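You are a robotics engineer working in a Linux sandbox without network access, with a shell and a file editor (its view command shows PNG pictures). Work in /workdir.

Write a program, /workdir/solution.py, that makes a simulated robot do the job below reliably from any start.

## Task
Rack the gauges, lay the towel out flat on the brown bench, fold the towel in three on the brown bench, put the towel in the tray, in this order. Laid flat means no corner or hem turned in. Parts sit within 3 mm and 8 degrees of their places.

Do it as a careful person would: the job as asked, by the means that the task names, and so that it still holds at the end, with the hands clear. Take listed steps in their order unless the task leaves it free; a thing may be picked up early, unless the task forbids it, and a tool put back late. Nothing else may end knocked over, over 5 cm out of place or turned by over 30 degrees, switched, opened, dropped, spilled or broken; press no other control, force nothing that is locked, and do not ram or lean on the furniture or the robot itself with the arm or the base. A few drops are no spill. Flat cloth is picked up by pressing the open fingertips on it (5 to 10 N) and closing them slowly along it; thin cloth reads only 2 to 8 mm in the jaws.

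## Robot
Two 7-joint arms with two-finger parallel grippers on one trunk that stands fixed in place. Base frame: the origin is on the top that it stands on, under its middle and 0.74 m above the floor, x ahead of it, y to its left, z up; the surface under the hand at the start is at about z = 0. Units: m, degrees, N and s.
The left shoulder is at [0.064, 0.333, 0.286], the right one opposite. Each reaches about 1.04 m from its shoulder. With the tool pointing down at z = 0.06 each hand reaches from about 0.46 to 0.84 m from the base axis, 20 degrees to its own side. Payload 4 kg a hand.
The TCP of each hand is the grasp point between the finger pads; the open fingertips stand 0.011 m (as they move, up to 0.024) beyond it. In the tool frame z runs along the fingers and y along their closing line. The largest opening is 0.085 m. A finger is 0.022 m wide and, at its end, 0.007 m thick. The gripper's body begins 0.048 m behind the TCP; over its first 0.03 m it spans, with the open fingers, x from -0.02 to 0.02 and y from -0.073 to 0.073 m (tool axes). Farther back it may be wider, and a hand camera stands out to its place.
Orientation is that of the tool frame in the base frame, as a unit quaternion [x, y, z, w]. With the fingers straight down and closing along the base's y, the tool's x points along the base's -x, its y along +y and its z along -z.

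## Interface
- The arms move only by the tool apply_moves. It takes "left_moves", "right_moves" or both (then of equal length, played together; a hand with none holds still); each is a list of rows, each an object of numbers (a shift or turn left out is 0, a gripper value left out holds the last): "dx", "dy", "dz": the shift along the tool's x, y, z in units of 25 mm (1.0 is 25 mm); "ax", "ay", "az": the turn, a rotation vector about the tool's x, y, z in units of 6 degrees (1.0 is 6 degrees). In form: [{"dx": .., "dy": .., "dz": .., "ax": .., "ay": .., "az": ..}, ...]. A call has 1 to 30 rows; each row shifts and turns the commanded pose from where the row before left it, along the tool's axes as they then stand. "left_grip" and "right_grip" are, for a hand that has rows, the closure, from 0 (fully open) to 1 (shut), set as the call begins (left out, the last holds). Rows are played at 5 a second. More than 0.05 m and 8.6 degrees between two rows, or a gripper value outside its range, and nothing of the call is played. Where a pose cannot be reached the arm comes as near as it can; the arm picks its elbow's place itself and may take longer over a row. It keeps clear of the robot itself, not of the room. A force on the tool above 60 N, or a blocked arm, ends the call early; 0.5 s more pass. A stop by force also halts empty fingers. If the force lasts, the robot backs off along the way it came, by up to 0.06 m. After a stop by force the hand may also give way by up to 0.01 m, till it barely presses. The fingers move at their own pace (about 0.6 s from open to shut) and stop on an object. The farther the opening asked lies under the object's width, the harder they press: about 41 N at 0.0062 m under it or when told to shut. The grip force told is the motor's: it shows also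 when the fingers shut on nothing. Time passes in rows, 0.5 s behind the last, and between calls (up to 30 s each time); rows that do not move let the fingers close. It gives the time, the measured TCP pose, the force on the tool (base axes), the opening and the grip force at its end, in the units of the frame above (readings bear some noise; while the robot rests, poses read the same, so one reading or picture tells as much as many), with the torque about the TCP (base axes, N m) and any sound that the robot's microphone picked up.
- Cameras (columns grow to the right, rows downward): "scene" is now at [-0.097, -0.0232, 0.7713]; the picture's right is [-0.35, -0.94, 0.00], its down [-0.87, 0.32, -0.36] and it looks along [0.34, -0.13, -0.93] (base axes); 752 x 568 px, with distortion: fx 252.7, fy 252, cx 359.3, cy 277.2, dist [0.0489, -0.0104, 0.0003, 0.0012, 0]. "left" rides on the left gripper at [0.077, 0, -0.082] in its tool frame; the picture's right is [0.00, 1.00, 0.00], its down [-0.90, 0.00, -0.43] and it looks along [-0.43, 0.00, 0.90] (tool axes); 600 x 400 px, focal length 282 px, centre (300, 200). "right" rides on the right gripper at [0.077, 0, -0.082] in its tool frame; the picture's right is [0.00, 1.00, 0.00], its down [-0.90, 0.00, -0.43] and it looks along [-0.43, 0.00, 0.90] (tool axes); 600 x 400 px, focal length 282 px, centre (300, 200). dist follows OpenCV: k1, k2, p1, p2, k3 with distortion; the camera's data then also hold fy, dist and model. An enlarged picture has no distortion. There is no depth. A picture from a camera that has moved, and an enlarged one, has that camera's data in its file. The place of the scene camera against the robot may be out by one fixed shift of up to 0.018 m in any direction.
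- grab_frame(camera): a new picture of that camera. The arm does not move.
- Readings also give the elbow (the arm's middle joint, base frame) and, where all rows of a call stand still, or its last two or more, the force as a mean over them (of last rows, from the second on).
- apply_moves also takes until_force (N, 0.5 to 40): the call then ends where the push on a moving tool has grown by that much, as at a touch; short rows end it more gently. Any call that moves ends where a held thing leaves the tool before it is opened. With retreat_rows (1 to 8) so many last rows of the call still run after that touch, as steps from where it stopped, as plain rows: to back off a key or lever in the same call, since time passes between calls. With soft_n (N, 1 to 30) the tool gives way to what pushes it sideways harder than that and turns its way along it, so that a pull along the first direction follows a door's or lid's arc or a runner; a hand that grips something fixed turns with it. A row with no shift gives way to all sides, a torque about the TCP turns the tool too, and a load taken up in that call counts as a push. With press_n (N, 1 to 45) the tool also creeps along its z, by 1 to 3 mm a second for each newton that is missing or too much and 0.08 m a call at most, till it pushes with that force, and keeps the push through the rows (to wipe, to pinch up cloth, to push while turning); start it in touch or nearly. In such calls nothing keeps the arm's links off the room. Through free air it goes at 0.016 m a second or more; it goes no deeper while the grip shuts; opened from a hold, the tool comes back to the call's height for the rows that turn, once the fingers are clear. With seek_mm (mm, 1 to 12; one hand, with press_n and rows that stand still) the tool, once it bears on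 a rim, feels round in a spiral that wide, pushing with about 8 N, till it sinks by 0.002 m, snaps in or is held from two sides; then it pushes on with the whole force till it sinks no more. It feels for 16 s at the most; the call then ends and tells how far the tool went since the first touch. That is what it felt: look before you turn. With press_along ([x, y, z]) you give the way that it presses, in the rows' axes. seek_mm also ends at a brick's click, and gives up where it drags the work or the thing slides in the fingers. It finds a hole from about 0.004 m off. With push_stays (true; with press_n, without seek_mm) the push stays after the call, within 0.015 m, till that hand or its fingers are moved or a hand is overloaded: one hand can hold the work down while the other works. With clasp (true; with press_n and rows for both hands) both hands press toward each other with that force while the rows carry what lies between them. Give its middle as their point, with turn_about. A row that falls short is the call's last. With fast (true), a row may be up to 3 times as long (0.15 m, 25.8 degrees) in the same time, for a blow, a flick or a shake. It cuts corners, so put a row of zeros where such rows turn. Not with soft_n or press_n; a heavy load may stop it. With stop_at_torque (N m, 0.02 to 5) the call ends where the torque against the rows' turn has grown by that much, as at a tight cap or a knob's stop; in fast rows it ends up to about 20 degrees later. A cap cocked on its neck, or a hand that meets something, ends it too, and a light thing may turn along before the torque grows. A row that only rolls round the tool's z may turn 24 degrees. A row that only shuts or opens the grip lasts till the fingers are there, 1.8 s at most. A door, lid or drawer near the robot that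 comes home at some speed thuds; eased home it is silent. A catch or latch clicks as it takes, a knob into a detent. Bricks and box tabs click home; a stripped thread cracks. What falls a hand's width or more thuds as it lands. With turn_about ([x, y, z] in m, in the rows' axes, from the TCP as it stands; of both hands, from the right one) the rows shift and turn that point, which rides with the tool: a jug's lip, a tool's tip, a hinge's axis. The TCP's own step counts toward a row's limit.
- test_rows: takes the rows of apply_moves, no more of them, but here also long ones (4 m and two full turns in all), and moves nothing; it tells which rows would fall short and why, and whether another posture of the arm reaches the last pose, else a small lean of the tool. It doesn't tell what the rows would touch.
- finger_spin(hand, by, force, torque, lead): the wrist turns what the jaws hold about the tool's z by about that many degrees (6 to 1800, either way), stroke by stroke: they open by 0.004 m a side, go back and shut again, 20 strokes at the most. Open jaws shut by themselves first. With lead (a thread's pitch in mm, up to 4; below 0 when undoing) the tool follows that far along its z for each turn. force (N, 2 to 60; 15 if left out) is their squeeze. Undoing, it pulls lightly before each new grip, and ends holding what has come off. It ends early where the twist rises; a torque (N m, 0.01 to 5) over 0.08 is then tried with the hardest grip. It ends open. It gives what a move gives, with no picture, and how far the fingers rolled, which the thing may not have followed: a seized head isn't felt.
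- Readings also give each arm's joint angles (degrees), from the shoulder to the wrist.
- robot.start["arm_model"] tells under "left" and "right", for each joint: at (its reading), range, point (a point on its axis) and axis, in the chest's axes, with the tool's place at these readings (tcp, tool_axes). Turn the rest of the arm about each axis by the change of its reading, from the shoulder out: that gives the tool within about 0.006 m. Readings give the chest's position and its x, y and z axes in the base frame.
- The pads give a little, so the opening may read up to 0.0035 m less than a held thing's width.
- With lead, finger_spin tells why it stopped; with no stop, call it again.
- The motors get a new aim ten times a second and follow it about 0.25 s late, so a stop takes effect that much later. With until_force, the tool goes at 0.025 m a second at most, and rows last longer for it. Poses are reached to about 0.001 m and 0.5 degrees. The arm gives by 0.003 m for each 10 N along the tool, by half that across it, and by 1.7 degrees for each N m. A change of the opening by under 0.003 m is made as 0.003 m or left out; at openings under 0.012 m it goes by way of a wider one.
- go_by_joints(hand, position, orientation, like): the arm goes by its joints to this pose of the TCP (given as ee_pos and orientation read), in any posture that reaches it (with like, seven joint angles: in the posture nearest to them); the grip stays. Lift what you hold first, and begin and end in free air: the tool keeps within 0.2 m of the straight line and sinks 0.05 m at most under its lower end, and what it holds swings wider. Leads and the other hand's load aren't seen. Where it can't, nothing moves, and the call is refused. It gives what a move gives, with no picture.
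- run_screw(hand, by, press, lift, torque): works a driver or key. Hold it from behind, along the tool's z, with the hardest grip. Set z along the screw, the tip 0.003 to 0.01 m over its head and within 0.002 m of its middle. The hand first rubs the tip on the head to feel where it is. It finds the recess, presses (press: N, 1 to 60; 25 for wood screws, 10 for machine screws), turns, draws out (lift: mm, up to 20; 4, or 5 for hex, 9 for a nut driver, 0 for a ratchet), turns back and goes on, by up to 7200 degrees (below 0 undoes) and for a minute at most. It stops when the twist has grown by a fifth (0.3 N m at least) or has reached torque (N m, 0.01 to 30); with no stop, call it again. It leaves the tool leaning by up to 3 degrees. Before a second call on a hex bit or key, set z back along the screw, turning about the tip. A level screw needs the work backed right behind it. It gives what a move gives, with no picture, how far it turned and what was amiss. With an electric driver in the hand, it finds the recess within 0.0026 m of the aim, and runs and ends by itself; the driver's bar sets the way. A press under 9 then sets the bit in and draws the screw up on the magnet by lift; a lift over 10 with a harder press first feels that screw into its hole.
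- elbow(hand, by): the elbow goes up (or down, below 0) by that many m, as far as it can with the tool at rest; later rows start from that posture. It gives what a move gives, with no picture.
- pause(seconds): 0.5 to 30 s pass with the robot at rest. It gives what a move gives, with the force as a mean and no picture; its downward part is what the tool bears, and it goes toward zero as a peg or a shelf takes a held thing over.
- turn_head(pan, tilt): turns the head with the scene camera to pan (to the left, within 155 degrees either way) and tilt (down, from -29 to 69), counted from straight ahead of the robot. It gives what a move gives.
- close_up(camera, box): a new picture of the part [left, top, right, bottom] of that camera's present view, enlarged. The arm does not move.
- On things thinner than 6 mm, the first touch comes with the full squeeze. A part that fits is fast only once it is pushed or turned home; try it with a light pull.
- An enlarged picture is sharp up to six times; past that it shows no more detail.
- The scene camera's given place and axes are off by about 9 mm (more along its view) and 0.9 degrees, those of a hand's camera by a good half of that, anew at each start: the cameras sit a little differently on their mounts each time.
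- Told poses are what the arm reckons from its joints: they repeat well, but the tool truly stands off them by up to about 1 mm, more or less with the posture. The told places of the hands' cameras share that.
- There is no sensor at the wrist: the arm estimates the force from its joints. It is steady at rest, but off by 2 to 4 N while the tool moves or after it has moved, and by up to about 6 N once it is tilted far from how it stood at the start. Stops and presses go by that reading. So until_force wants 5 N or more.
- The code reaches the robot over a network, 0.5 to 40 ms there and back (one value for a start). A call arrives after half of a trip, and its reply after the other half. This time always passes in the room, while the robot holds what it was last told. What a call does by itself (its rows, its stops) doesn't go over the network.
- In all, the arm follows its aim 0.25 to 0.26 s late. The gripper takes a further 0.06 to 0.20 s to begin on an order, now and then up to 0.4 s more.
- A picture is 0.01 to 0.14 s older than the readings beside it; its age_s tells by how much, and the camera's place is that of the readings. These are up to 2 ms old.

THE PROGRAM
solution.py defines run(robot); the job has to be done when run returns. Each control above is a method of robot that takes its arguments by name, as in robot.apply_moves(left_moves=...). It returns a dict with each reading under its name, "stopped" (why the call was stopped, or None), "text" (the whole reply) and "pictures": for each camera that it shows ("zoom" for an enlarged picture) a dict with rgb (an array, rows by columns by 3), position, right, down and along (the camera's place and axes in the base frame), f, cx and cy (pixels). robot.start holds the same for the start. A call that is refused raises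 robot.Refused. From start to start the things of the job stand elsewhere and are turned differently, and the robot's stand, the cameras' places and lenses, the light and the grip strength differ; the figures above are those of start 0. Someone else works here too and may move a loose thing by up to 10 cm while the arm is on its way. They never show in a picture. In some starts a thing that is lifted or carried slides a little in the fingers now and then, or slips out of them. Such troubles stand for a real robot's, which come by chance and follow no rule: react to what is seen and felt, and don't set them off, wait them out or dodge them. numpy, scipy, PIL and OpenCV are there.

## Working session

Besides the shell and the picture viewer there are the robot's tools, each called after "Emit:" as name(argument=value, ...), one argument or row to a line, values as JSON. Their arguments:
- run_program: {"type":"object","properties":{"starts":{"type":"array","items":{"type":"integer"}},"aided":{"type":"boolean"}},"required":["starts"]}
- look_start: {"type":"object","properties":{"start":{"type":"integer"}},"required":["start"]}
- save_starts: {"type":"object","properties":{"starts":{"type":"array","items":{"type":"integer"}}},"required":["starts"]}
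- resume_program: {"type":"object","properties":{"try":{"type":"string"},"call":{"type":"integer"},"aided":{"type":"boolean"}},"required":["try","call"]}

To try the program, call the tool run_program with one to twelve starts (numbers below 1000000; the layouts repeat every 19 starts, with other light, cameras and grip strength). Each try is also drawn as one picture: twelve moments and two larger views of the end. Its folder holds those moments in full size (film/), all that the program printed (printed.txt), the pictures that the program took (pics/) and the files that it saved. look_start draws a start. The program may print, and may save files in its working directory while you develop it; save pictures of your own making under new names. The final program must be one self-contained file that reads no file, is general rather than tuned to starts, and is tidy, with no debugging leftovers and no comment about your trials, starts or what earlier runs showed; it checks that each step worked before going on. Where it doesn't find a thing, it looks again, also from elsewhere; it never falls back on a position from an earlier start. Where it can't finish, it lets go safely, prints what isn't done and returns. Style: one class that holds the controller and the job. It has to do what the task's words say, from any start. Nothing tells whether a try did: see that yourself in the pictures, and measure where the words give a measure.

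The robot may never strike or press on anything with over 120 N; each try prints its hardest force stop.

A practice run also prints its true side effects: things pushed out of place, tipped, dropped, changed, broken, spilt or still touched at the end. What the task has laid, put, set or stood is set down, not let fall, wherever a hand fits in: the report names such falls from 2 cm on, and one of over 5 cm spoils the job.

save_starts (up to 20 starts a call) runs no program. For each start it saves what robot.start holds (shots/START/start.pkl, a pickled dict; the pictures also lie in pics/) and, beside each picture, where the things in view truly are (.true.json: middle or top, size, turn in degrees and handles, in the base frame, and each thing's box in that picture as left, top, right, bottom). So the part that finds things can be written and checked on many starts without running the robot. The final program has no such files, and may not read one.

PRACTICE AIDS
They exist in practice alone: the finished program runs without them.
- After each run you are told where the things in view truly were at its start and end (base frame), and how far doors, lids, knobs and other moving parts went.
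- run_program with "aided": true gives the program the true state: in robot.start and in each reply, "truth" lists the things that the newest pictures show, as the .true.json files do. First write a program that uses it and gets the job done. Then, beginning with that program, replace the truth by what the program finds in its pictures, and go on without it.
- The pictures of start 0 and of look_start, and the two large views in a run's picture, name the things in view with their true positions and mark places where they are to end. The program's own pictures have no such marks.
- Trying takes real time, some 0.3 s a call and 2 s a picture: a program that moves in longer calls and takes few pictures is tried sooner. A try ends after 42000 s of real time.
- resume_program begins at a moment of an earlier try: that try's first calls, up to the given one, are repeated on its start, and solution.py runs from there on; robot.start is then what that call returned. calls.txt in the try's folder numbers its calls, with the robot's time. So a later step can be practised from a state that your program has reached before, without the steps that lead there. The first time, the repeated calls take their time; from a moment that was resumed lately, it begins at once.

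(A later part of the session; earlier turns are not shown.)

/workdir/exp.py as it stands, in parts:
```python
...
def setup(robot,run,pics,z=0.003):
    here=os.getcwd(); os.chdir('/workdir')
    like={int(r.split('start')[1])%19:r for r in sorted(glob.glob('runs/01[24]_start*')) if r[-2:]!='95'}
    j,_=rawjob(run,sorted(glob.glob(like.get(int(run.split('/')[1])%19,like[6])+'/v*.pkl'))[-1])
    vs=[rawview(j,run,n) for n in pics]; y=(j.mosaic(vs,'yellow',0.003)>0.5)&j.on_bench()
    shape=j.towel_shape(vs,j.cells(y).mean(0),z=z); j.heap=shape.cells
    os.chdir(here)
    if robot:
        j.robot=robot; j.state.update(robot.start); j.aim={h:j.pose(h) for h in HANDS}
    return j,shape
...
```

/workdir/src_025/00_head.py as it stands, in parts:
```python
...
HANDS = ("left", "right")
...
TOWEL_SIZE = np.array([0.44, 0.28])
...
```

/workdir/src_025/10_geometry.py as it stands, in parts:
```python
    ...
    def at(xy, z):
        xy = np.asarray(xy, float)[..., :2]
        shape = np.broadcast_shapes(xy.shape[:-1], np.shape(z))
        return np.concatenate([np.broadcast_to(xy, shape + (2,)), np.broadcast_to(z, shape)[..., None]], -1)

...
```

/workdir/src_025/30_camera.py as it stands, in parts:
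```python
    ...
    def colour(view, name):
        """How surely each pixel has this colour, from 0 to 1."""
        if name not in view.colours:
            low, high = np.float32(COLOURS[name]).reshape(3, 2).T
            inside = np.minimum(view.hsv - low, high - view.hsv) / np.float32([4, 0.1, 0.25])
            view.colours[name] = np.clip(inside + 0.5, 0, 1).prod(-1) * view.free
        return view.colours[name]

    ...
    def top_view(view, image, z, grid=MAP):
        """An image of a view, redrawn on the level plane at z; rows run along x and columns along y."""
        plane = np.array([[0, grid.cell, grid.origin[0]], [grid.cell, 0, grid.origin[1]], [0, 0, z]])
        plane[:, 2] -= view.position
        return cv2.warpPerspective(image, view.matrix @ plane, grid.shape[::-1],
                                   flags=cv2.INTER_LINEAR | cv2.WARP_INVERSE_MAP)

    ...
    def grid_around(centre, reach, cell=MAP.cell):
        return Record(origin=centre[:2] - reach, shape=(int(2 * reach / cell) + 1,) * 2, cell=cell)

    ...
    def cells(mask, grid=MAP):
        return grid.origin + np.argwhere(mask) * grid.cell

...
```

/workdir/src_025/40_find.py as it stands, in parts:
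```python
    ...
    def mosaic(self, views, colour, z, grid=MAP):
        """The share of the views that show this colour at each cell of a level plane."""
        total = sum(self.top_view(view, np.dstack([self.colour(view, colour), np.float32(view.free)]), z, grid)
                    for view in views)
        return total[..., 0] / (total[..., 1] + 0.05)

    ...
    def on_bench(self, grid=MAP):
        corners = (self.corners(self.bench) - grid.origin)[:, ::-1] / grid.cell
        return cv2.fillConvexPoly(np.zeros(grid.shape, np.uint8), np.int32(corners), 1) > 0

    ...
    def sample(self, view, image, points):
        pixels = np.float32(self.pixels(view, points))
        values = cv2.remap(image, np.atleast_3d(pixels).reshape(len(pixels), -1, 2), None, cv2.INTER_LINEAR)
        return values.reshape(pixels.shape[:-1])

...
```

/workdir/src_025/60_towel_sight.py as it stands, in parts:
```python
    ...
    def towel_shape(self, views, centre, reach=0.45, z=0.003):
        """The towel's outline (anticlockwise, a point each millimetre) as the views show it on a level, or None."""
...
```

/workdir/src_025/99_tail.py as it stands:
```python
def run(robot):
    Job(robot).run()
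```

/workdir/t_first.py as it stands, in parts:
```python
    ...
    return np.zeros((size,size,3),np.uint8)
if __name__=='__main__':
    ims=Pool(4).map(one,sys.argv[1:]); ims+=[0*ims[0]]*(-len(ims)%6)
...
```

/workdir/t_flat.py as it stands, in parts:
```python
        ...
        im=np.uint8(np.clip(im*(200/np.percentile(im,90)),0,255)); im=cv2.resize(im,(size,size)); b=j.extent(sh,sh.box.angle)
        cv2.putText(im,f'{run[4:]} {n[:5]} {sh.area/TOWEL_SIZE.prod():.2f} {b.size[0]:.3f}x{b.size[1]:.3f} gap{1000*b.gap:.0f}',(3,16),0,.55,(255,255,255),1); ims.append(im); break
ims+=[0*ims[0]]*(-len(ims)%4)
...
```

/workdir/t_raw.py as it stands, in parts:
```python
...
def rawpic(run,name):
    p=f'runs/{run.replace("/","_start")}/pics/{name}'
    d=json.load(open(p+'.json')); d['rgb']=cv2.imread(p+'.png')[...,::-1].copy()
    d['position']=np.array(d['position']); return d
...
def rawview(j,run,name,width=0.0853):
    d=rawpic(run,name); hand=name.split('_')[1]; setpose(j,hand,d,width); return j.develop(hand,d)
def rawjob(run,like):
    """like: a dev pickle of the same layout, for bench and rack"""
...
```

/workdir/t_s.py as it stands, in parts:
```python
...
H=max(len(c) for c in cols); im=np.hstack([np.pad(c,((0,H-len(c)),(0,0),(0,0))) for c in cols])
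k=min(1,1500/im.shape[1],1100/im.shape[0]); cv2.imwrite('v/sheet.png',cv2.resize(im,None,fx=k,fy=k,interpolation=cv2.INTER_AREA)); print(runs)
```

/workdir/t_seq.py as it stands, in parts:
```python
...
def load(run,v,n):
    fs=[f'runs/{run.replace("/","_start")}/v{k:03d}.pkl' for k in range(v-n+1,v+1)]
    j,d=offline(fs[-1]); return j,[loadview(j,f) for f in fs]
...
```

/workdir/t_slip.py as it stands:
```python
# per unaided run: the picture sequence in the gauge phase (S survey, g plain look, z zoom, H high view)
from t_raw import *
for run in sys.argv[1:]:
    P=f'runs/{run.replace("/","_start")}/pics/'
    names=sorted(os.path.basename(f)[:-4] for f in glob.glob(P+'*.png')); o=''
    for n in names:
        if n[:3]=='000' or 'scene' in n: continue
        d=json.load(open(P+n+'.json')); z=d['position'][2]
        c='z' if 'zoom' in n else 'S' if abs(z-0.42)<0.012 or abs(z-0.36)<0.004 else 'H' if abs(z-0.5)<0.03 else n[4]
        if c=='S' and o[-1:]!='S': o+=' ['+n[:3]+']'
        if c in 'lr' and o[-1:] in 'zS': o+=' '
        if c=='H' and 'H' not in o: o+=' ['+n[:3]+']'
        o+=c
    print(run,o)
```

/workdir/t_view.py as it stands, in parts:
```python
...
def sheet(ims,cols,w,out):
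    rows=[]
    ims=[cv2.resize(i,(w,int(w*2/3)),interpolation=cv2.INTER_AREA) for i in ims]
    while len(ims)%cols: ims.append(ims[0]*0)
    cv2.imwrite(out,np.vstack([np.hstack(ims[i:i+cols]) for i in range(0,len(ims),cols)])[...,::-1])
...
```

Emit:
run_program(
  starts=[247,248,249,250,251,252,253,254,255,256,257,258],
)

```text
start 247: the program ran to its end; ended at 720 s after 335 calls; force stops 0; side effects: none; picture: runs/025_start247/film.png
truly, at the start (base frame, m): red plug gauge middle [0.379, -0.543, 0.03], turned -62.0 degrees; green plug gauge middle [0.334, -0.491, 0.03], turned -141.0 degrees; blue plug gauge middle [0.299, -0.358, 0.03], turned 44.0 degrees; white plug gauge middle [0.323, -0.287, 0.03], turned -49.0 degrees; orange plug gauge middle [0.435, -0.533, 0.03], turned 52.0 degrees; black plug gauge middle [0.397, -0.422, 0.03], turned -169.0 degrees; towel middle [0.264, -0.088, 0.023], its own corners [[0.289, -0.18, 0.003], [0.206, -0.097, 0.003], [0.208, -0.097, 0.058], [0.407, 0.0, 0.049]], 27% lying open; brown bench top [0.145, -0.17, 0.0], turned 90.0 degrees; tray top [0.262, 0.112, 0.004], turned 82.0 degrees; blue tray middle [0.262, 0.112, 0.018], turned 82.0 degrees
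truly, at the end (base frame, m): red plug gauge middle [0.235, -0.653, 0.036], turned -100.0 degrees; green plug gauge middle [0.235, -0.609, 0.036], turned 165.0 degrees; blue plug gauge middle [0.235, -0.566, 0.036], turned 52.0 degrees; white plug gauge middle [0.235, -0.52, 0.036], turned -42.0 degrees; orange plug gauge middle [0.235, -0.473, 0.036], turned 7.0 degrees; black plug gauge middle [0.235, -0.423, 0.036], turned -139.0 degrees; towel middle [0.262, 0.104, 0.016], its own corners [[0.409, 0.133, 0.015], [0.145, 0.177, 0.015], [0.118, 0.062, 0.029], [0.388, 0.029, 0.04]], 33% lying open; brown bench top [0.145, -0.17, 0.0], turned 90.0 degrees; tray top [0.265, 0.118, 0.004], turned 81.0 degrees; blue tray middle [0.265, 0.118, 0.018], turned 81.0 degrees
Done.

start 248: the program ran to its end; ended at 565 s after 271 calls; force stops 0; side effects: none; picture: runs/025_start248/film.png
truly, at the start (base frame, m): red plug gauge middle [0.412, -0.246, 0.03], turned -120.0 degrees; green plug gauge middle [0.349, -0.336, 0.03], turned 67.0 degrees; blue plug gauge middle [0.318, -0.104, 0.03], turned -162.0 degrees; white plug gauge middle [0.472, -0.171, 0.03], turned -97.0 degrees; orange plug gauge middle [0.434, -0.394, 0.03], turned -122.0 degrees; black plug gauge middle [0.46, -0.009, 0.03], turned -155.0 degrees; towel middle [0.335, 0.159, 0.019], its own corners [[0.37, 0.056, 0.003], [0.289, 0.147, 0.003], [0.303, 0.153, 0.061], [0.491, 0.269, 0.005]], 33% lying open; brown bench top [0.145, 0.13, 0.0], turned 90.0 degrees
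truly, at the end (base frame, m): red plug gauge middle [0.234, -0.353, 0.036], turned -128.0 degrees; green plug gauge middle [0.235, -0.311, 0.036], turned 37.0 degrees; blue plug gauge middle [0.235, -0.266, 0.036], turned -170.0 degrees; white plug gauge middle [0.235, -0.221, 0.036], turned -112.0 degrees; orange plug gauge middle [0.235, -0.173, 0.036], turned -121.0 degrees; black plug gauge middle [0.235, -0.123, 0.036], turned -177.0 degrees; towel middle [0.194, 0.549, 0.016], its own corners [[0.332, 0.587, 0.016], [0.061, 0.614, 0.016], [0.053, 0.502, 0.02], [0.313, 0.466, 0.038]], 34% lying open; brown bench top [0.145, 0.13, 0.0], turned 90.0 degrees; tray top [0.193, 0.558, 0.004], turned 82.0 degrees; blue tray middle [0.193, 0.558, 0.018], turned 82.0 degrees
Done.

start 249: the program ran to its end; ended at 774 s after 349 calls; force stops 0; side effects: none; picture: runs/025_start249/film.png
truly, at the start (base frame, m): red plug gauge middle [0.306, -0.296, 0.03], turned 114.0 degrees; green plug gauge middle [0.39, -0.269, 0.03], turned 24.0 degrees; blue plug gauge middle [0.31, -0.245, 0.03], turned 163.0 degrees; white plug gauge middle [0.259, -0.009, 0.03], turned 86.0 degrees; orange plug gauge middle [0.361, -0.389, 0.03], turned 6.0 degrees; black plug gauge middle [0.394, -0.109, 0.03], turned 164.0 degrees; towel middle [0.219, 0.104, 0.019], its own corners [[0.246, 0.004, 0.003], [0.176, 0.091, 0.003], [0.189, 0.087, 0.054], [0.367, 0.226, 0.003]], 32% lying open; brown bench top [0.145, 0.13, 0.0], turned 90.0 degrees
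truly, at the end (base frame, m): red plug gauge middle [0.235, -0.353, 0.036], turned 144.0 degrees; green plug gauge middle [0.235, -0.311, 0.036], turned 24.0 degrees; blue plug gauge middle [0.235, -0.267, 0.036], turned 170.0 degrees; white plug gauge middle [0.236, -0.221, 0.036], turned 86.0 degrees; orange plug gauge middle [0.235, -0.174, 0.036], turned 43.0 degrees; black plug gauge middle [0.235, -0.124, 0.036], turned 141.0 degrees; towel middle [0.21, 0.56, 0.015], its own corners [[0.06, 0.559, 0.013], [0.312, 0.665, 0.017], [0.365, 0.548, 0.028], [0.117, 0.443, 0.018]], 34% lying open; brown bench top [0.145, 0.13, 0.0], turned 90.0 degrees; tray top [0.205, 0.57, 0.004], turned 109.0 degrees; blue tray middle [0.205, 0.57, 0.018], turned 109.0 degrees
Done.

start 250: the program ran to its end; ended at 653 s after 289 calls; force stops 0; side effects: none; picture: runs/025_start250/film.png
truly, at the start (base frame, m): red plug gauge middle [0.315, -0.075, 0.03], turned -103.0 degrees; green plug gauge middle [0.367, 0.001, 0.03], turned 33.0 degrees; blue plug gauge middle [0.247, 0.044, 0.03], turned 140.0 degrees; white plug gauge middle [0.307, 0.065, 0.03], turned -152.0 degrees; orange plug gauge middle [0.388, -0.117, 0.03], turned 157.0 degrees; black plug gauge middle [0.4, -0.369, 0.03], turned -117.0 degrees; towel middle [0.286, 0.169, 0.02], its own corners [[0.308, 0.087, 0.009], [0.26, 0.127, 0.003], [0.209, 0.314, 0.003], [0.434, 0.261, 0.004]], 36% lying open; brown bench top [0.145, 0.18, 0.0], turned 90.0 degrees; blue tray middle [0.168, 0.566, 0.018], turned 80.0 degrees
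truly, at the end (base frame, m): red plug gauge middle [0.235, -0.303, 0.036], turned -103.0 degrees; green plug gauge middle [0.235, -0.26, 0.036], turned -27.0 degrees; blue plug gauge middle [0.235, -0.215, 0.036], turned 169.0 degrees; white plug gauge middle [0.235, -0.17, 0.036], turned 170.0 degrees; orange plug gauge middle [0.235, -0.124, 0.036], turned 134.0 degrees; black plug gauge middle [0.234, -0.073, 0.036], turned -117.0 degrees; towel middle [0.161, 0.568, 0.014], its own corners [[0.298, 0.6, 0.019], [0.033, 0.627, 0.013], [0.02, 0.516, 0.023], [0.285, 0.476, 0.007]], 35% lying open; brown bench top [0.145, 0.18, 0.0], turned 90.0 degrees; tray top [0.168, 0.561, 0.004], turned 81.0 degrees; blue tray middle [0.168, 0.561, 0.018], turned 81.0 degrees
Done.

start 251: the program ran to its end; ended at 629 s after 292 calls; force stops 0; side effects: none; picture: runs/025_start251/film.png
truly, at the start (base frame, m): red plug gauge middle [0.165, -0.365, 0.03], turned -111.0 degrees; green plug gauge middle [0.375, -0.267, 0.03], turned -114.0 degrees; blue plug gauge middle [0.363, -0.104, 0.03], turned 67.0 degrees; white plug gauge middle [0.33, -0.297, 0.03], turned 87.0 degrees; orange plug gauge middle [0.431, -0.286, 0.03], turned -158.0 degrees; black plug gauge middle [0.372, -0.013, 0.03], turned -163.0 degrees; towel middle [0.243, 0.138, 0.023], its own corners [[0.219, 0.039, 0.008], [0.18, 0.145, 0.004], [0.177, 0.156, 0.033], [0.419, 0.21, 0.003]], 29% lying open; brown bench top [0.145, 0.13, 0.0], turned 90.0 degrees; tray top [0.27, 0.564, 0.004], turned 103.0 degrees
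truly, at the end (base frame, m): red plug gauge middle [0.235, -0.354, 0.036], turned -112.0 degrees; green plug gauge middle [0.235, -0.31, 0.036], turned -91.0 degrees; blue plug gauge middle [0.234, -0.266, 0.036], turned 127.0 degrees; white plug gauge middle [0.234, -0.221, 0.036], turned 80.0 degrees; orange plug gauge middle [0.234, -0.174, 0.036], turned -166.0 degrees; black plug gauge middle [0.235, -0.123, 0.036], turned 174.0 degrees; towel middle [0.272, 0.558, 0.016], its own corners [[0.399, 0.64, 0.016], [0.129, 0.584, 0.014], [0.157, 0.46, 0.029], [0.413, 0.544, 0.054]], 33% lying open; brown bench top [0.145, 0.13, 0.0], turned 90.0 degrees; tray top [0.27, 0.568, 0.004], turned 103.0 degrees; blue tray middle [0.27, 0.568, 0.018], turned 103.0 degrees
Done.

start 252: the program ran to its end; ended at 596 s after 269 calls; force stops 0; side effects: none; picture: runs/025_start252/film.png
truly, at the start (base frame, m): red plug gauge middle [0.339, -0.075, 0.03], turned -78.0 degrees; green plug gauge middle [0.286, -0.317, 0.03], turned -69.0 degrees; blue plug gauge middle [0.288, -0.036, 0.03], turned 52.0 degrees; white plug gauge middle [0.346, -0.027, 0.03], turned -160.0 degrees; orange plug gauge middle [0.433, -0.265, 0.03], turned -81.0 degrees; black plug gauge middle [0.374, -0.198, 0.03], turned -27.0 degrees; towel middle [0.282, 0.107, 0.022], its own corners [[0.322, 0.021, 0.003], [0.254, 0.09, 0.003], [0.264, 0.104, 0.065], [0.405, 0.258, 0.005]], 31% lying open; brown bench top [0.145, 0.13, 0.0], turned 90.0 degrees
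truly, at the end (base frame, m): red plug gauge middle [0.235, -0.353, 0.036], turned -78.0 degrees; green plug gauge middle [0.235, -0.311, 0.036], turned -39.0 degrees; blue plug gauge middle [0.235, -0.265, 0.036], turned 0.0 degrees; white plug gauge middle [0.235, -0.22, 0.036], turned 155.0 degrees; orange plug gauge middle [0.236, -0.175, 0.036], turned -36.0 degrees; black plug gauge middle [0.235, -0.124, 0.036], turned -50.0 degrees; towel middle [0.155, 0.561, 0.014], its own corners [[0.002, 0.559, 0.011], [0.259, 0.657, 0.017], [0.307, 0.538, 0.027], [0.054, 0.451, 0.022]], 35% lying open; brown bench top [0.145, 0.13, 0.0], turned 90.0 degrees; tray top [0.165, 0.565, 0.004], turned 103.0 degrees; blue tray middle [0.165, 0.565, 0.018], turned 103.0 degrees
Done.

start 253: the program ran to its end; ended at 612 s after 302 calls; force stops 0; side effects: none; picture: runs/025_start253/film.png
truly, at the start (base frame, m): red plug gauge middle [0.412, -0.355, 0.03], turned -138.0 degrees; green plug gauge middle [0.47, -0.438, 0.03], turned 152.0 degrees; blue plug gauge middle [0.374, -0.414, 0.03], turned -121.0 degrees; white plug gauge middle [0.314, -0.38, 0.03], turned 136.0 degrees; orange plug gauge middle [0.395, -0.69, 0.03], turned -115.0 degrees; black plug gauge middle [0.349, -0.508, 0.03], turned 91.0 degrees; towel middle [0.275, -0.1, 0.021], its own corners [[0.28, -0.195, 0.003], [0.222, -0.099, 0.003], [0.221, -0.089, 0.058], [0.447, -0.033, 0.003]], 29% lying open; brown bench top [0.145, -0.17, 0.0], turned 90.0 degrees; tray top [0.284, 0.092, 0.004], turned 87.0 degrees; blue tray middle [0.284, 0.092, 0.018], turned 87.0 degrees
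truly, at the end (base frame, m): red plug gauge middle [0.235, -0.653, 0.036], turned 162.0 degrees; green plug gauge middle [0.235, -0.61, 0.036], turned 92.0 degrees; blue plug gauge middle [0.236, -0.566, 0.036], turned 179.0 degrees; white plug gauge middle [0.235, -0.52, 0.036], turned 143.0 degrees; orange plug gauge middle [0.236, -0.474, 0.036], turned -55.0 degrees; black plug gauge middle [0.234, -0.423, 0.036], turned 54.0 degrees; towel middle [0.278, 0.085, 0.014], its own corners [[0.413, 0.128, 0.016], [0.14, 0.134, 0.015], [0.137, 0.031, 0.025], [0.403, 0.022, 0.037]], 35% lying open; brown bench top [0.145, -0.17, 0.0], turned 90.0 degrees; tray top [0.284, 0.09, 0.004], turned 87.0 degrees; blue tray middle [0.284, 0.09, 0.018], turned 87.0 degrees
Done.

start 254: the program ran to its end; ended at 689 s after 331 calls; force stops 0; side effects: none; picture: runs/025_start254/film.png
truly, at the start (base frame, m): red plug gauge middle [0.322, -0.44, 0.03], turned -61.0 degrees; green plug gauge middle [0.322, -0.376, 0.03], turned -121.0 degrees; blue plug gauge middle [0.334, -0.627, 0.03], turned 147.0 degrees; white plug gauge middle [0.41, -0.337, 0.03], turned -157.0 degrees; orange plug gauge middle [0.372, -0.573, 0.03], turned -94.0 degrees; black plug gauge middle [0.323, -0.318, 0.03], turned 48.0 degrees; towel middle [0.218, -0.158, 0.023], its own corners [[0.213, -0.253, 0.003], [0.165, -0.151, 0.003], [0.15, -0.147, 0.045], [0.406, -0.094, 0.003]], 29% lying open; brown bench top [0.145, -0.17, 0.0], turned 90.0 degrees; tray top [0.297, 0.148, 0.004], turned 92.0 degrees; blue tray middle [0.297, 0.148, 0.018], turned 92.0 degrees
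truly, at the end (base frame, m): red plug gauge middle [0.235, -0.653, 0.036], turned -61.0 degrees; green plug gauge middle [0.235, -0.609, 0.036], turned -173.0 degrees; blue plug gauge middle [0.236, -0.566, 0.036], turned 140.0 degrees; white plug gauge middle [0.235, -0.521, 0.036], turned -157.0 degrees; orange plug gauge middle [0.235, -0.473, 0.036], turned -132.0 degrees; black plug gauge middle [0.235, -0.422, 0.036], turned 41.0 degrees; towel middle [0.299, 0.133, 0.017], its own corners [[0.435, 0.19, 0.014], [0.162, 0.174, 0.013], [0.169, 0.062, 0.03], [0.433, 0.084, 0.043]], 32% lying open; brown bench top [0.145, -0.17, 0.0], turned 90.0 degrees; tray top [0.297, 0.149, 0.004], turned 92.0 degrees; blue tray middle [0.297, 0.149, 0.018], turned 92.0 degrees
Done.

start 255: the program ran to its end; ended at 1148 s after 500 calls; force stops 0; side effects: none; picture: runs/025_start255/film.png
truly, at the start (base frame, m): red plug gauge middle [0.403, -0.178, 0.03], turned 3.0 degrees; green plug gauge middle [0.356, -0.292, 0.03], turned 8.0 degrees; blue plug gauge middle [0.39, -0.472, 0.03], turned -125.0 degrees; white plug gauge middle [0.402, -0.051, 0.03], turned 84.0 degrees; orange plug gauge middle [0.283, -0.468, 0.03], turned -164.0 degrees; black plug gauge middle [0.309, -0.059, 0.03], turned -178.0 degrees; towel middle [0.225, 0.085, 0.018], its own corners [[0.244, -0.017, 0.003], [0.181, 0.073, 0.003], [0.19, 0.072, 0.052], [0.369, 0.205, 0.005]], 33% lying open; brown bench top [0.145, 0.13, 0.0], turned 90.0 degrees; tray top [0.297, 0.519, 0.004], turned 104.0 degrees
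truly, at the end (base frame, m): red plug gauge middle [0.235, -0.353, 0.036], turned 40.0 degrees; green plug gauge middle [0.234, -0.31, 0.036], turned -7.0 degrees; blue plug gauge middle [0.235, -0.266, 0.036], turned 120.0 degrees; white plug gauge middle [0.235, -0.222, 0.036], turned 50.0 degrees; orange plug gauge middle [0.235, -0.173, 0.036], turned -119.0 degrees; black plug gauge middle [0.235, -0.123, 0.036], turned 160.0 degrees; towel middle [0.294, 0.519, 0.014], its own corners [[0.448, 0.49, 0.013], [0.188, 0.415, 0.017], [0.147, 0.532, 0.014], [0.409, 0.61, 0.017]], 35% lying open; brown bench top [0.145, 0.13, 0.0], turned 90.0 degrees; tray top [0.295, 0.523, 0.004], turned 104.0 degrees; blue tray middle [0.295, 0.523, 0.018], turned 104.0 degrees
Done.

start 256: the program ran to its end; ended at 652 s after 304 calls; force stops 0; side effects: none; picture: runs/025_start256/film.png
truly, at the start (base frame, m): red plug gauge middle [0.228, -0.331, 0.03], turned 75.0 degrees; green plug gauge middle [0.36, -0.725, 0.03], turned -27.0 degrees; blue plug gauge middle [0.367, -0.241, 0.03], turned -100.0 degrees; white plug gauge middle [0.404, -0.614, 0.03], turned -99.0 degrees; orange plug gauge middle [0.353, -0.319, 0.03], turned 153.0 degrees; black plug gauge middle [0.362, -0.528, 0.03], turned -139.0 degrees; towel middle [0.314, -0.196, 0.019], its own corners [[0.337, -0.302, 0.006], [0.267, -0.216, 0.003], [0.281, -0.205, 0.04], [0.464, -0.085, 0.003]], 31% lying open; brown bench top [0.145, -0.17, 0.0], turned 90.0 degrees; tray top [0.279, 0.11, 0.004], turned 89.0 degrees; blue tray middle [0.279, 0.11, 0.018], turned 89.0 degrees
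truly, at the end (base frame, m): red plug gauge middle [0.236, -0.653, 0.036], turned 29.0 degrees; green plug gauge middle [0.235, -0.61, 0.036], turned -12.0 degrees; blue plug gauge middle [0.235, -0.565, 0.036], turned -167.0 degrees; white plug gauge middle [0.235, -0.52, 0.036], turned -151.0 degrees; orange plug gauge middle [0.235, -0.473, 0.036], turned 145.0 degrees; black plug gauge middle [0.235, -0.422, 0.036], turned -176.0 degrees; towel middle [0.281, 0.101, 0.016], its own corners [[0.146, 0.162, 0.014], [0.422, 0.149, 0.017], [0.422, 0.044, 0.038], [0.151, 0.045, 0.051]], 33% lying open; brown bench top [0.145, -0.17, 0.0], turned 90.0 degrees; tray top [0.28, 0.112, 0.004], turned 88.0 degrees; blue tray middle [0.28, 0.112, 0.018], turned 88.0 degrees
Done.

start 257: the program ran to its end; ended at 720 s after 337 calls; force stops 0; side effects: none; picture: runs/025_start257/film.png
truly, at the start (base frame, m): red plug gauge middle [0.184, -0.146, 0.03], turned -12.0 degrees; green plug gauge middle [0.285, -0.311, 0.03], turned 142.0 degrees; blue plug gauge middle [0.327, -0.215, 0.03], turned 98.0 degrees; white plug gauge middle [0.192, -0.402, 0.03], turned -92.0 degrees; orange plug gauge middle [0.182, -0.291, 0.03], turned 2.0 degrees; black plug gauge middle [0.266, -0.191, 0.03], turned 58.0 degrees; towel middle [0.307, 0.045, 0.02], its own corners [[0.261, -0.048, 0.003], [0.269, 0.055, 0.003], [0.264, 0.055, 0.056], [0.499, 0.032, 0.005]], 31% lying open; brown bench top [0.265, 0.131, 0.0], turned 45.0 degrees; tray top [0.56, 0.242, 0.004], turned 48.0 degrees; blue tray middle [0.56, 0.242, 0.018], turned 48.0 degrees
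truly, at the end (base frame, m): red plug gauge middle [-0.012, -0.274, 0.036], turned 124.0 degrees; green plug gauge middle [0.018, -0.244, 0.036], turned 150.0 degrees; blue plug gauge middle [0.048, -0.213, 0.036], turned 59.0 degrees; white plug gauge middle [0.081, -0.181, 0.036], turned -70.0 degrees; orange plug gauge middle [0.113, -0.147, 0.036], turned -147.0 degrees; black plug gauge middle [0.15, -0.112, 0.036], turned 57.0 degrees; towel middle [0.559, 0.238, 0.014], its own corners [[0.694, 0.186, 0.018], [0.489, 0.369, 0.016], [0.418, 0.279, 0.025], [0.612, 0.091, 0.034]], 35% lying open; brown bench top [0.265, 0.131, 0.0], turned 45.0 degrees; tray top [0.563, 0.24, 0.004], turned 48.0 degrees; blue tray middle [0.563, 0.24, 0.018], turned 48.0 degrees
Done.

start 258: the program ran to its end; ended at 656 s after 309 calls; force stops 0; side effects: none; picture: runs/025_start258/film.png
truly, at the start (base frame, m): red plug gauge middle [0.35, -0.354, 0.03], turned 178.0 degrees; green plug gauge middle [0.325, -0.487, 0.03], turned -65.0 degrees; blue plug gauge middle [0.423, 0.07, 0.03], turned 118.0 degrees; white plug gauge middle [0.406, -0.121, 0.03], turned -45.0 degrees; orange plug gauge middle [0.338, -0.07, 0.03], turned 29.0 degrees; black plug gauge middle [0.34, -0.233, 0.03], turned -149.0 degrees; towel middle [0.289, 0.17, 0.021], its own corners [[0.349, 0.084, 0.003], [0.253, 0.148, 0.003], [0.259, 0.143, 0.067], [0.407, 0.325, 0.003]], 31% lying open; brown bench top [0.145, 0.13, 0.0], turned 90.0 degrees
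truly, at the end (base frame, m): red plug gauge middle [0.235, -0.353, 0.036], turned 96.0 degrees; green plug gauge middle [0.234, -0.311, 0.036], turned -57.0 degrees; blue plug gauge middle [0.235, -0.267, 0.036], turned 58.0 degrees; white plug gauge middle [0.235, -0.221, 0.036], turned -75.0 degrees; orange plug gauge middle [0.235, -0.174, 0.036], turned -1.0 degrees; black plug gauge middle [0.235, -0.123, 0.036], turned -142.0 degrees; towel middle [0.187, 0.536, 0.016], its own corners [[0.055, 0.492, 0.039], [0.317, 0.48, 0.048], [0.333, 0.578, 0.015], [0.058, 0.598, 0.021]], 32% lying open; brown bench top [0.145, 0.13, 0.0], turned 90.0 degrees; tray top [0.186, 0.548, 0.004], turned 88.0 degrees; blue tray middle [0.186, 0.548, 0.018], turned 88.0 degrees
Done.
```

```bash
cd /workdir; R=$(ls -d runs/025_* | sed 's#runs/##; s#_start#/#'); cat > t_all.py <<'E'
# per unaided run: flat, first fold, second fold, in the tray (top views)
from t_raw import *
from multiprocessing import Pool
size=235
like={int(r.split('start')[1])%19:r for r in sorted(glob.glob('runs/01[24]_start*')) if r[-2:]!='95'}
def one(run):
    lay=int(run.split('/')[1])%19
    j,names=rawjob(run,sorted(glob.glob(like.get(lay,like[6])+'/v*.pkl'))[-1]); got={}
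    high=[n for n in names if n[4:] in HANDS and abs(rawpic(run,n)['position'][2]-0.5)<0.03]
    for n in high[::-1]:
        v=rawview(j,run,n); y=(j.mosaic([v],'yellow',0.003)>0.5)&j.on_bench()
        if y.sum()<3000: continue
        sh=j.towel_shape([v],j.cells(y).mean(0),z=0.006)
        if not sh or (~sh.seen).sum()>150: continue
        blue=j.sample(v,j.colour(v,'blue'),j.at(sh.outline-0.012*sh.inward,0.006)).mean()
        k=0 if sh.area>0.11 else 1 if sh.area>0.07 else 3 if blue>0.4 else 2
        if k in got: continue
        R=(0.27,0.21,0.19,0.21)[k]; g=j.grid_around(sh.box.centre,R,2*R/size); im=np.ascontiguousarray(j.top_view(v,v.rgb,0.006,g)[:size,:size][::-1,::-1,::-1])
        im=np.uint8(np.clip(im*(200/np.percentile(im,90)),0,255)); im=cv2.resize(im,(size,size))
        cv2.putText(im,f'{run[4:]} {n[:5]} {sh.area/TOWEL_SIZE.prod():.2f}',(3,14),0,.45,(255,255,255),1); got[k]=im
        if k==0: break
    return np.hstack([got.get(k,np.zeros((size,size,3),np.uint8)) for k in range(4)])
if __name__=='__main__':
    ims=Pool(2).map(one,sys.argv[1:]); ims+=[0*ims[0]]*(len(ims)%2)
    cv2.imwrite('v/sheet.png',np.vstack([np.hstack(ims[i:i+2]) for i in range(0,len(ims),2)]))
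E
python3 t_all.py $R; python3 t_slip.py $R
```

```text
025/247  lrlrlr [017]SSSSSSS rzzz rzzz rz rzzz rzzz rzzz rzzz [158]HlHHrlHHrlHHlrHHrlHHrlHrlHHrlHHHrH
025/248  lrlrlr [017]SSSSSSS lzzz lzzz lzzz lzzz rzzz lzzz [151]HrlHlrHHlrHrlHHlHrlHHHlH
025/249  lrlrlr [017]SSSSSSS lzzz lzzz lzzz lzzz rzzz lzzz [156]HlHlrHrlHHrlHlrHlrHHlrHrlHHlHrlHHHlH
025/250  lrlrlr [017]SSSSSSS lzzz lzzz rzzz lzzz lzzz lzzz [156]HlHHrlHlrHHlrHrlHHlHlrHHHlH
025/251  lrlrlr [017]SSSSSSS lzzz lzzz lz llzzz rzzz lzzz [147]SSSSS rzzz [182]HlrHrlHlrHrlHHlHrlHHHlH
025/252  lrlrlr [017]SSSSSSS lzzz lzzz lzzz lzzz lzzz lzzz [149]HrlHlrHHlrHrlHHlHrlHHHlH
025/253  lrlrlr [017]SSSSSSS rzzz rzzz rzzz rzzz rzzz rzzz [148]HlHHlrHrlHHlrHHrlHHrlHHrlHHHrH
025/254  lrlrlr [017]SSSSSSS rzzz rzzz rz [091]SSSSS rzzz rzzz rzzz rzzz [176]HrHHrlHHlrHrlHHrlHHrlHHrlHHHrH
025/255  lrlrlr [017]SSSSSSS lz lzzz lzzz rz rz rzz lz llzzz rzzz lzzz [187]SSSSS lz [215]SSSSS lz lz lz lz [269]HrHlrHrlHrlHHlrHHHrlHlrHlrHHlrHrlHHlHrlHHHlH
025/256  lrlrlr [017]SSSSSSS rzzz rzzz rzzz rzzz rzzz rzzz [152]HrHHrlHrlHrlHHrlHHrlHHrlHHHrH
025/257  lrlrlr [017]SSSSSSS rz rz lzzz lzzz rz rz lzzz lz [151]SSSSS lz lz rzzz [203]HlrHrlHlrHHrlHlrHHlHlrHHHlH
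025/258  lrlrlr [017]SSSSSSS rzzz rzzz lzzz lzzz lzzz lzzz [150]HrlHHrlHHlrHrlHlrHrlHHlHrlHHHlH
```

View /workdir/v/sheet.png

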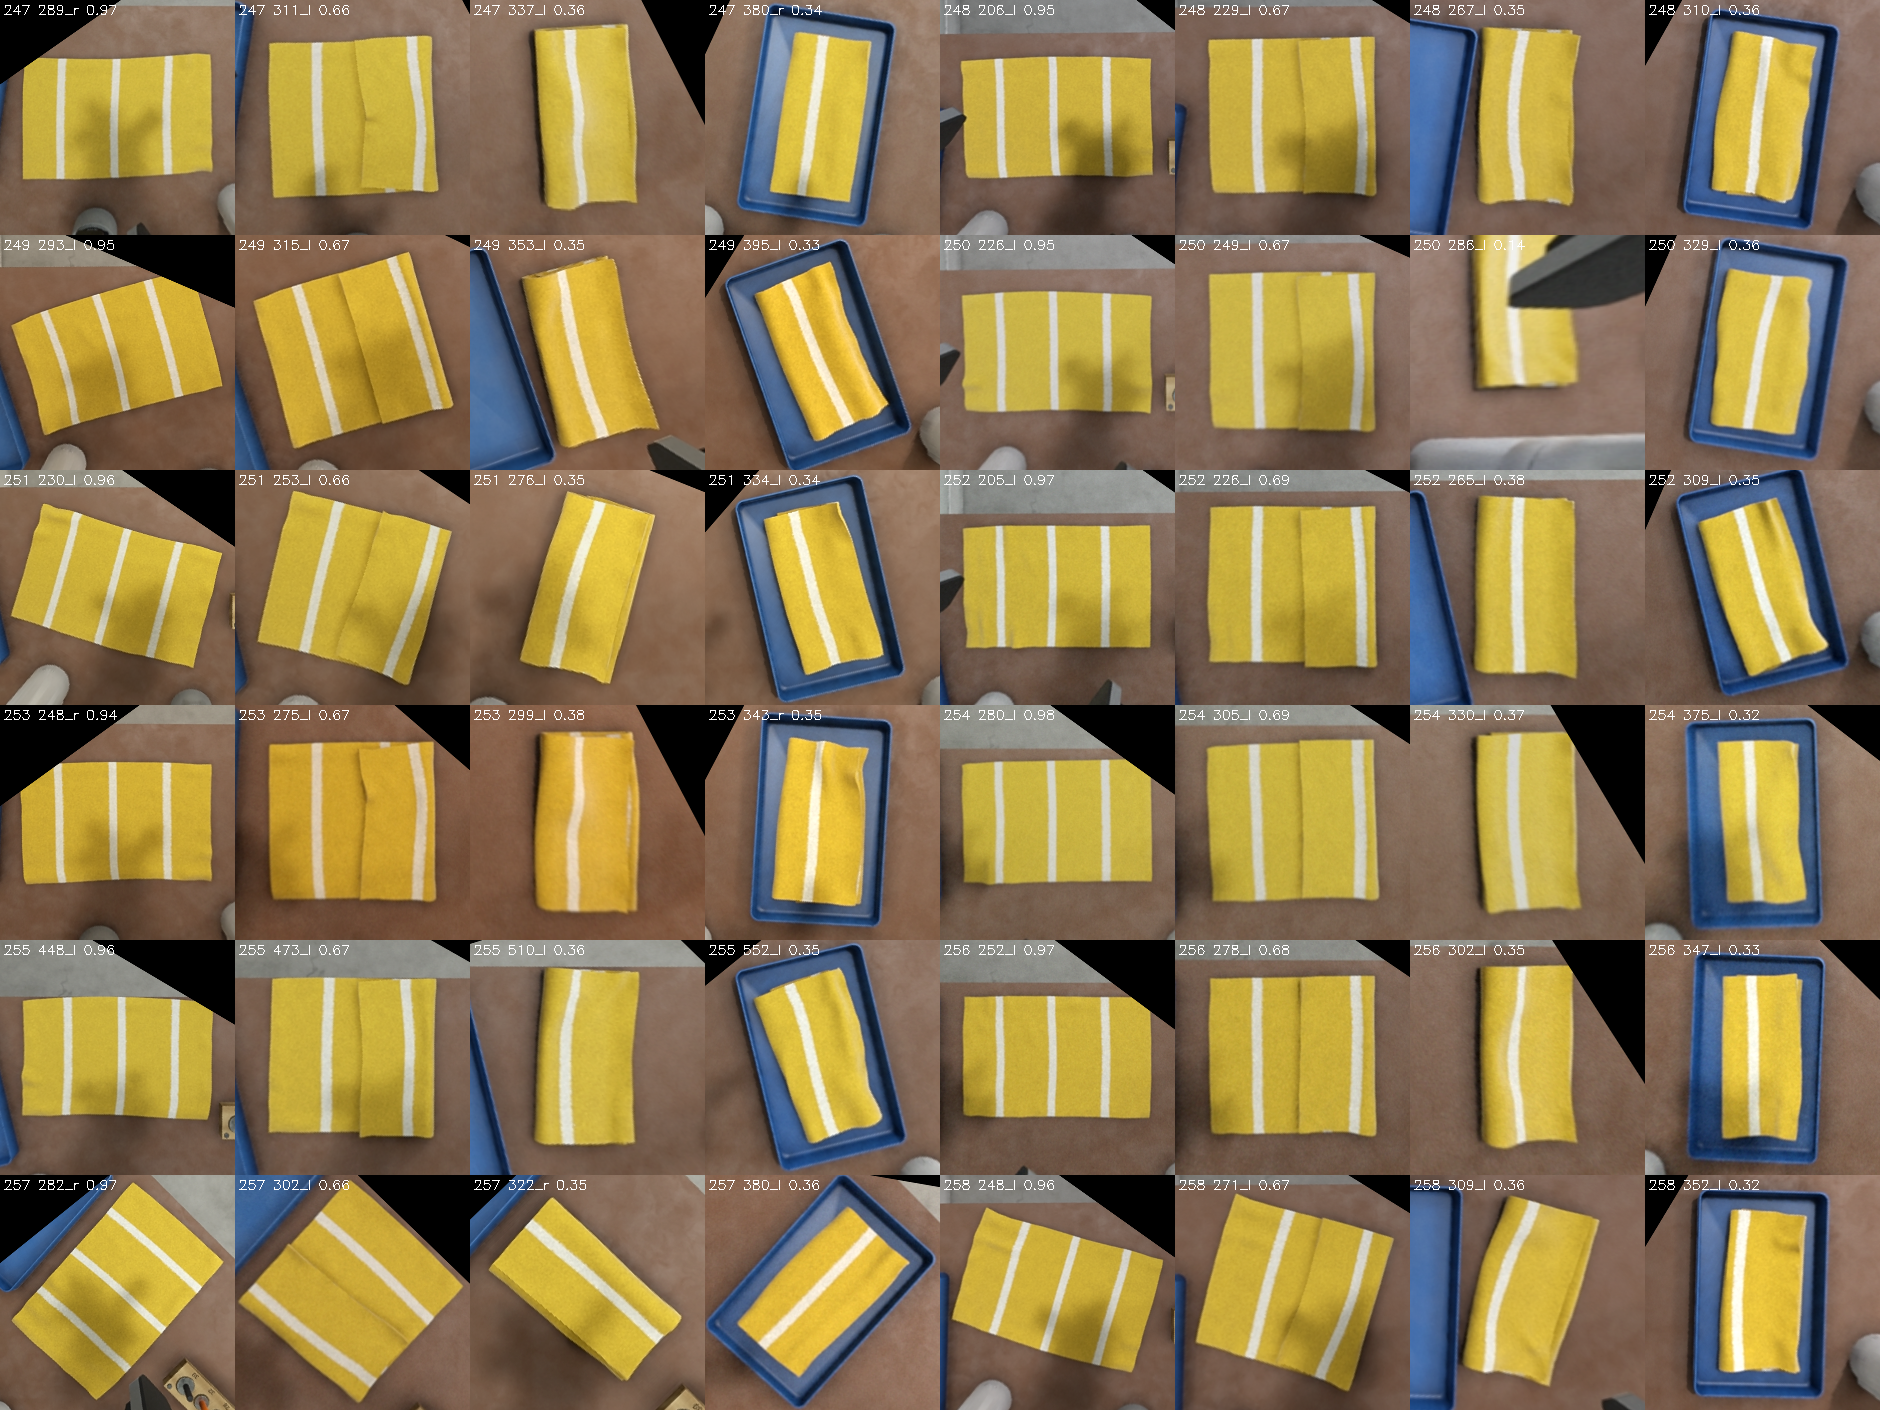

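```bash
cd /workdir && cat > t_end.py <<'E'
from t_raw import *
ims=[]
for run in sys.argv[1:]:
    P=f'runs/{run.replace("/","_start")}/pics/'
    fs=[f for f in sorted(glob.glob(P+'*.png')) if 'zoom' not in f and 'scene' not in f][-5:]; row=[]
    for f in fs:
        im=cv2.imread(f); h=cv2.cvtColor(im,cv2.COLOR_BGR2HSV); m=(abs(h[...,0].astype(int)-25)<7)&(h[...,1]>150)&(h[...,2]>140)
        if m.sum()<2000: continue
        y,x=np.median(np.argwhere(m),0).astype(int); R=int(min(199,max(110,1.0*m.sum()**.5))); x=np.clip(x,R,600-R); y=np.clip(y,R,400-R)
        c=cv2.resize(im[y-R:y+R,x-R:x+R],(400,400),interpolation=cv2.INTER_CUBIC); cv2.putText(c,run[4:]+' '+f[-14:-4],(3,14),0,.5,(255,255,255),1); row.append(c)
    row=row[-4:]; ims.append(np.hstack(row+[0*row[0]]*(4-len(row))))
cv2.imwrite('v/sheet.png',np.vstack(ims))
E
python3 t_end.py 025/251 025/256 025/258; grep -n . runs/025_start251/calls.txt | sed -n 250,275p
```

```text
250:250 538.8 s apply_moves
251:251 538.8 s grab_frame
252:252 543.5 s go_by_joints
253:253 544.6 s apply_moves
254:254 548.6 s go_by_joints
255:255 551.2 s go_by_joints
256:256 552.3 s apply_moves
257:257 552.3 s grab_frame
258:258 552.5 s grab_frame
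259:259 553.8 s apply_moves
260:260 556.0 s apply_moves
261:261 558.1 s apply_moves
262:262 560.6 s apply_moves
263:263 561.5 s apply_moves
264:264 567.1 s apply_moves
265:265 571.0 s apply_moves
266:266 573.6 s apply_moves
267:267 574.7 s apply_moves
268:268 575.6 s apply_moves
269:269 580.0 s go_by_joints
270:270 583.3 s go_by_joints
271:271 584.5 s apply_moves
272:272 584.5 s grab_frame
273:273 584.8 s grab_frame
274:274 590.1 s go_by_joints
275:275 590.1 s grab_frame
```

View /workdir/v/sheet.png

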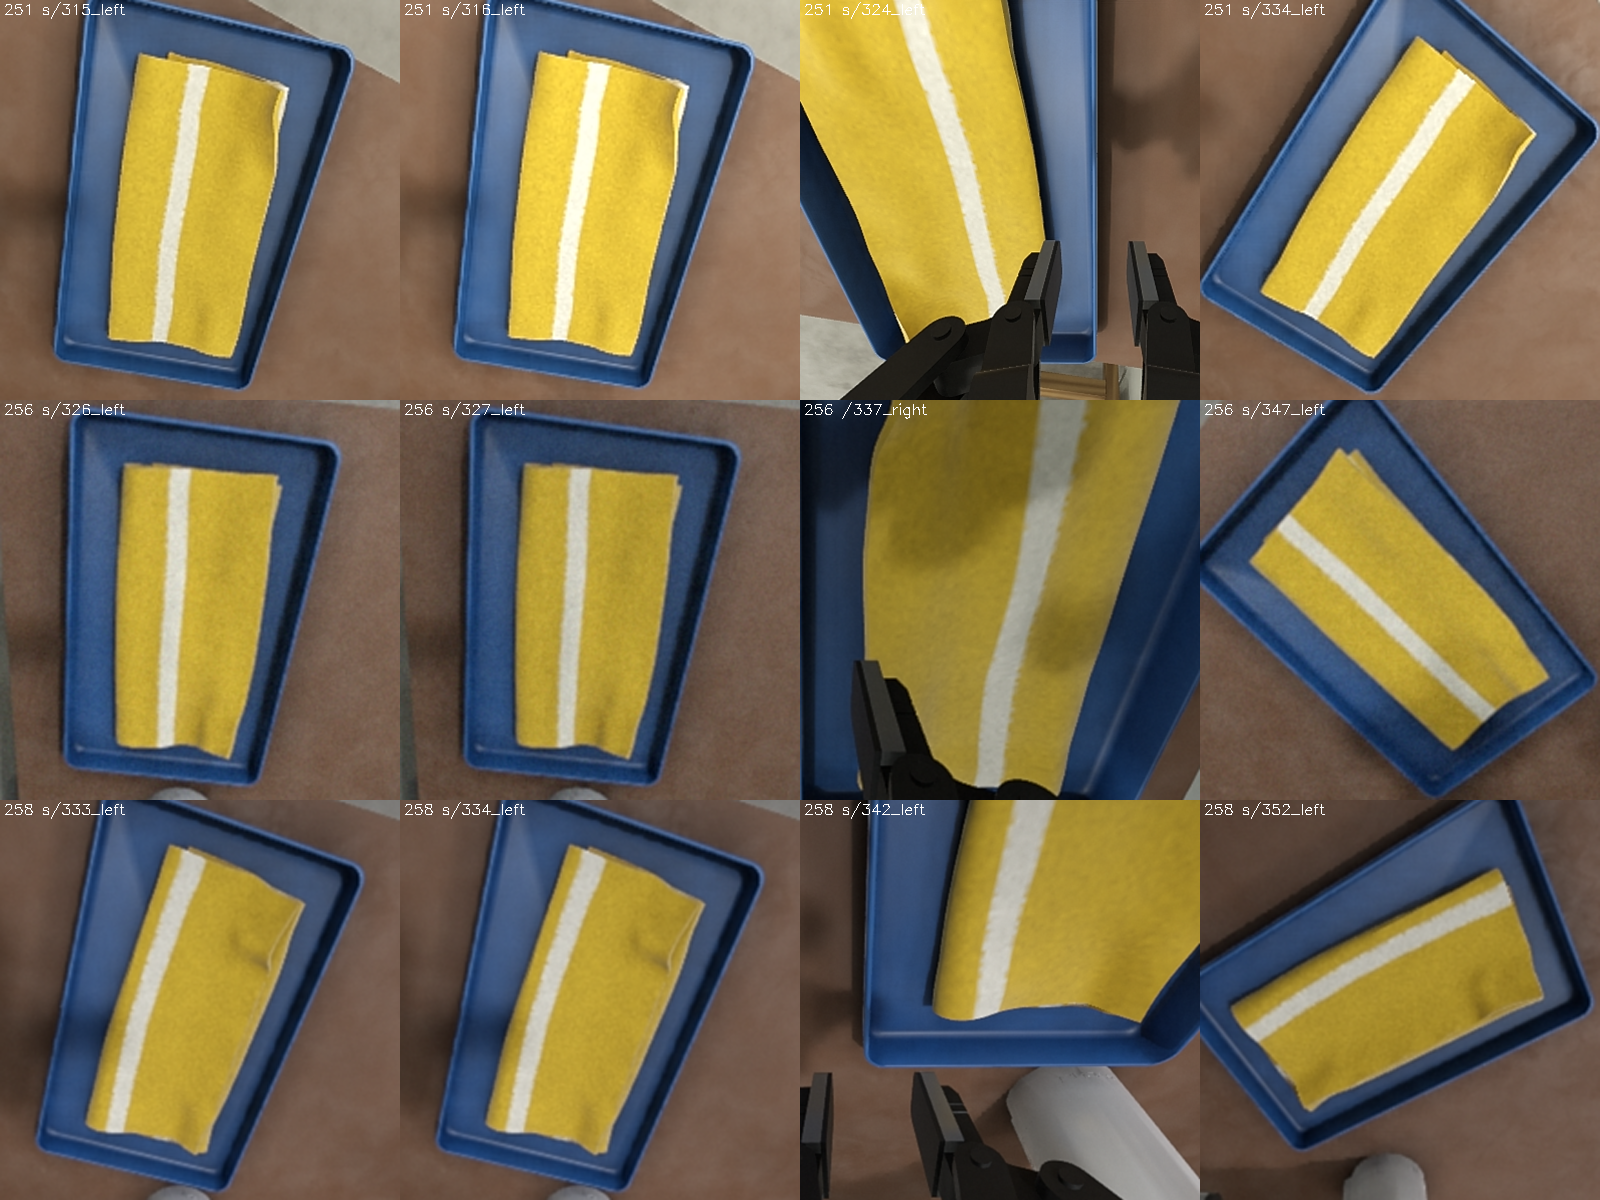

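```bash
cd /workdir && cat > t_g.py <<'E'
import sys,glob,os,json,cv2,numpy as np
ims=[]
for a in sys.argv[1:]:
    run,lo,hi=a.split(':'); P=f'runs/{run.replace("/","_start")}/pics/'
    for f in sorted(glob.glob(P+'*.png')):
        n=os.path.basename(f)[:-4]
        if not int(lo)<=int(n[:3])<=int(hi) or 'scene' in n: continue
        z=json.load(open(f[:-4]+'.json'))['position'][2]
        if 'zoom' not in n and z>0.33: continue
        im=cv2.imread(f); k=180/im.shape[0]; im=cv2.resize(im,None,fx=k,fy=k,interpolation=cv2.INTER_AREA); w=im.shape[1]
        im=im[:180,(w-180)//2:(w-180)//2+180] if w>=180 else np.pad(im[:180],((0,0),(0,180-w),(0,0)))
        im=np.ascontiguousarray(im); cv2.putText(im,run[4:]+' '+n[:5],(2,12),0,.42,(0,255,255),1); ims.append(im)
ims+=[0*ims[0]]*(-len(ims)%10)
cv2.imwrite('v/sheet.png',np.vstack([np.hstack(ims[i:i+10]) for i in range(0,len(ims),10)]))
E
python3 t_g.py 025/255:25:268; cat src/50_gauges.py | sed -n 1,400p | grep -n "def \|\"\"\"" | head -60
```

```text
4:    def hole(self, name):
5:        """Where the end of a racked gauge's plug belongs."""
8:    def racked(self):
12:    def obstacles(self, without=None):
13:        """Balls that cover the rack, the tray's rim and the gauges, without the tray or the gauge of that name."""
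23:    def in_heap(self, gauge):
26:    def grips(self, gauge):
27:        """Poses in which the fingers can shut on a gauge's handle, one row of headings for each tilt."""
40:    def end_grips(self, gauge):
41:        """Poses in which the fingers can shut on the two ends of a lying gauge."""
49:    def hover(self, position):
52:    def grip_cost(self, hand, name, positions, rotations, opening):
57:    def shifted_cost(self, hand, name, pose, ways, opening):
60:    def accessible(self, hand, pose):
61:        """Whether a hand can get from its rest to above a pose."""
65:    def plan_placing(self, hand, name, pose, gauge, goal, limit=50):
66:        """The cost and the best pose for putting a gauge, which the hand holds as it does at pose, on a goal.
68:        A gauge that isn't to stand is laid with its handle toward the shoulder, from where it is easy to take."""
86:    def plan_carry(self, name, gauge, goal):
87:        """The hand and its best pose for taking a gauge that is to go to a goal, or None."""
105:    def room_at(self, name, places):
106:        """How much room a gauge would have at these places on the bench."""
110:    def goals(self, name, lying):
111:        """Where a gauge may go, the best first: its hole, or in passing a roomy spot from where that can be reached."""
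124:    def approach_gauge(self, name, hand, pose, opening):
125:        """Go above a pose and look for the gauge there, first as a whole and then closely.
127:        Tells whether it is still loose and where it was taken to be."""
143:    def shut_at(self, hand, pose, opening=None):
144:        """Go down to a pose and shut the fingers, unless something is in the way."""
151:    def free_gauge(self, name):
152:        """Take a lying gauge that is hemmed in by its two ends, and lay it down nearby where there is more room."""
178:    def holds_gauge(self, hand):
181:    def take_gauge(self, name, hand, pose):
182:        """Look at a gauge once more, grip it and lift it. Tells whether the hand now holds it."""
207:    def slip_out(self, hand, name):
208:        """Draw a gauge sideways from under the towel, so that it doesn't lift a fold."""
219:    def in_hand(self, hand):
223:    def measure_held(self, hand, name, view):
224:        """Find the gauge between the fingers, where it may have slid or swung. Tells by what angle it has."""
228:        def held(trials):
232:        def score(trials, reach):
247:    def look_past_gauge(self, hand, goal):
252:    def sight_hole(self, name, view):
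253:        """Correct the rack's place by a picture from right over a gauge's hole."""
260:    def put_gauge(self, hand, name, goal):
261:        """Put the held gauge down on a goal and let go. Tells whether it was let go."""
285:    def check_seated(self, hand, name):
286:        """Look closely at a gauge in its hole. Unless it stands squarely there, it is to be taken again."""
290:        def score(trials, reach):
298:    def rack_gauge(self, name):
299:        """One attempt at taking a gauge to its hole, or to a spot from where that can be done."""
326:    def rack_gauges(self):
327:        """Rack the gauges: first those whose holes are hemmed in by the robot, last those that the towel touches."""
328:        def rank(name):
```

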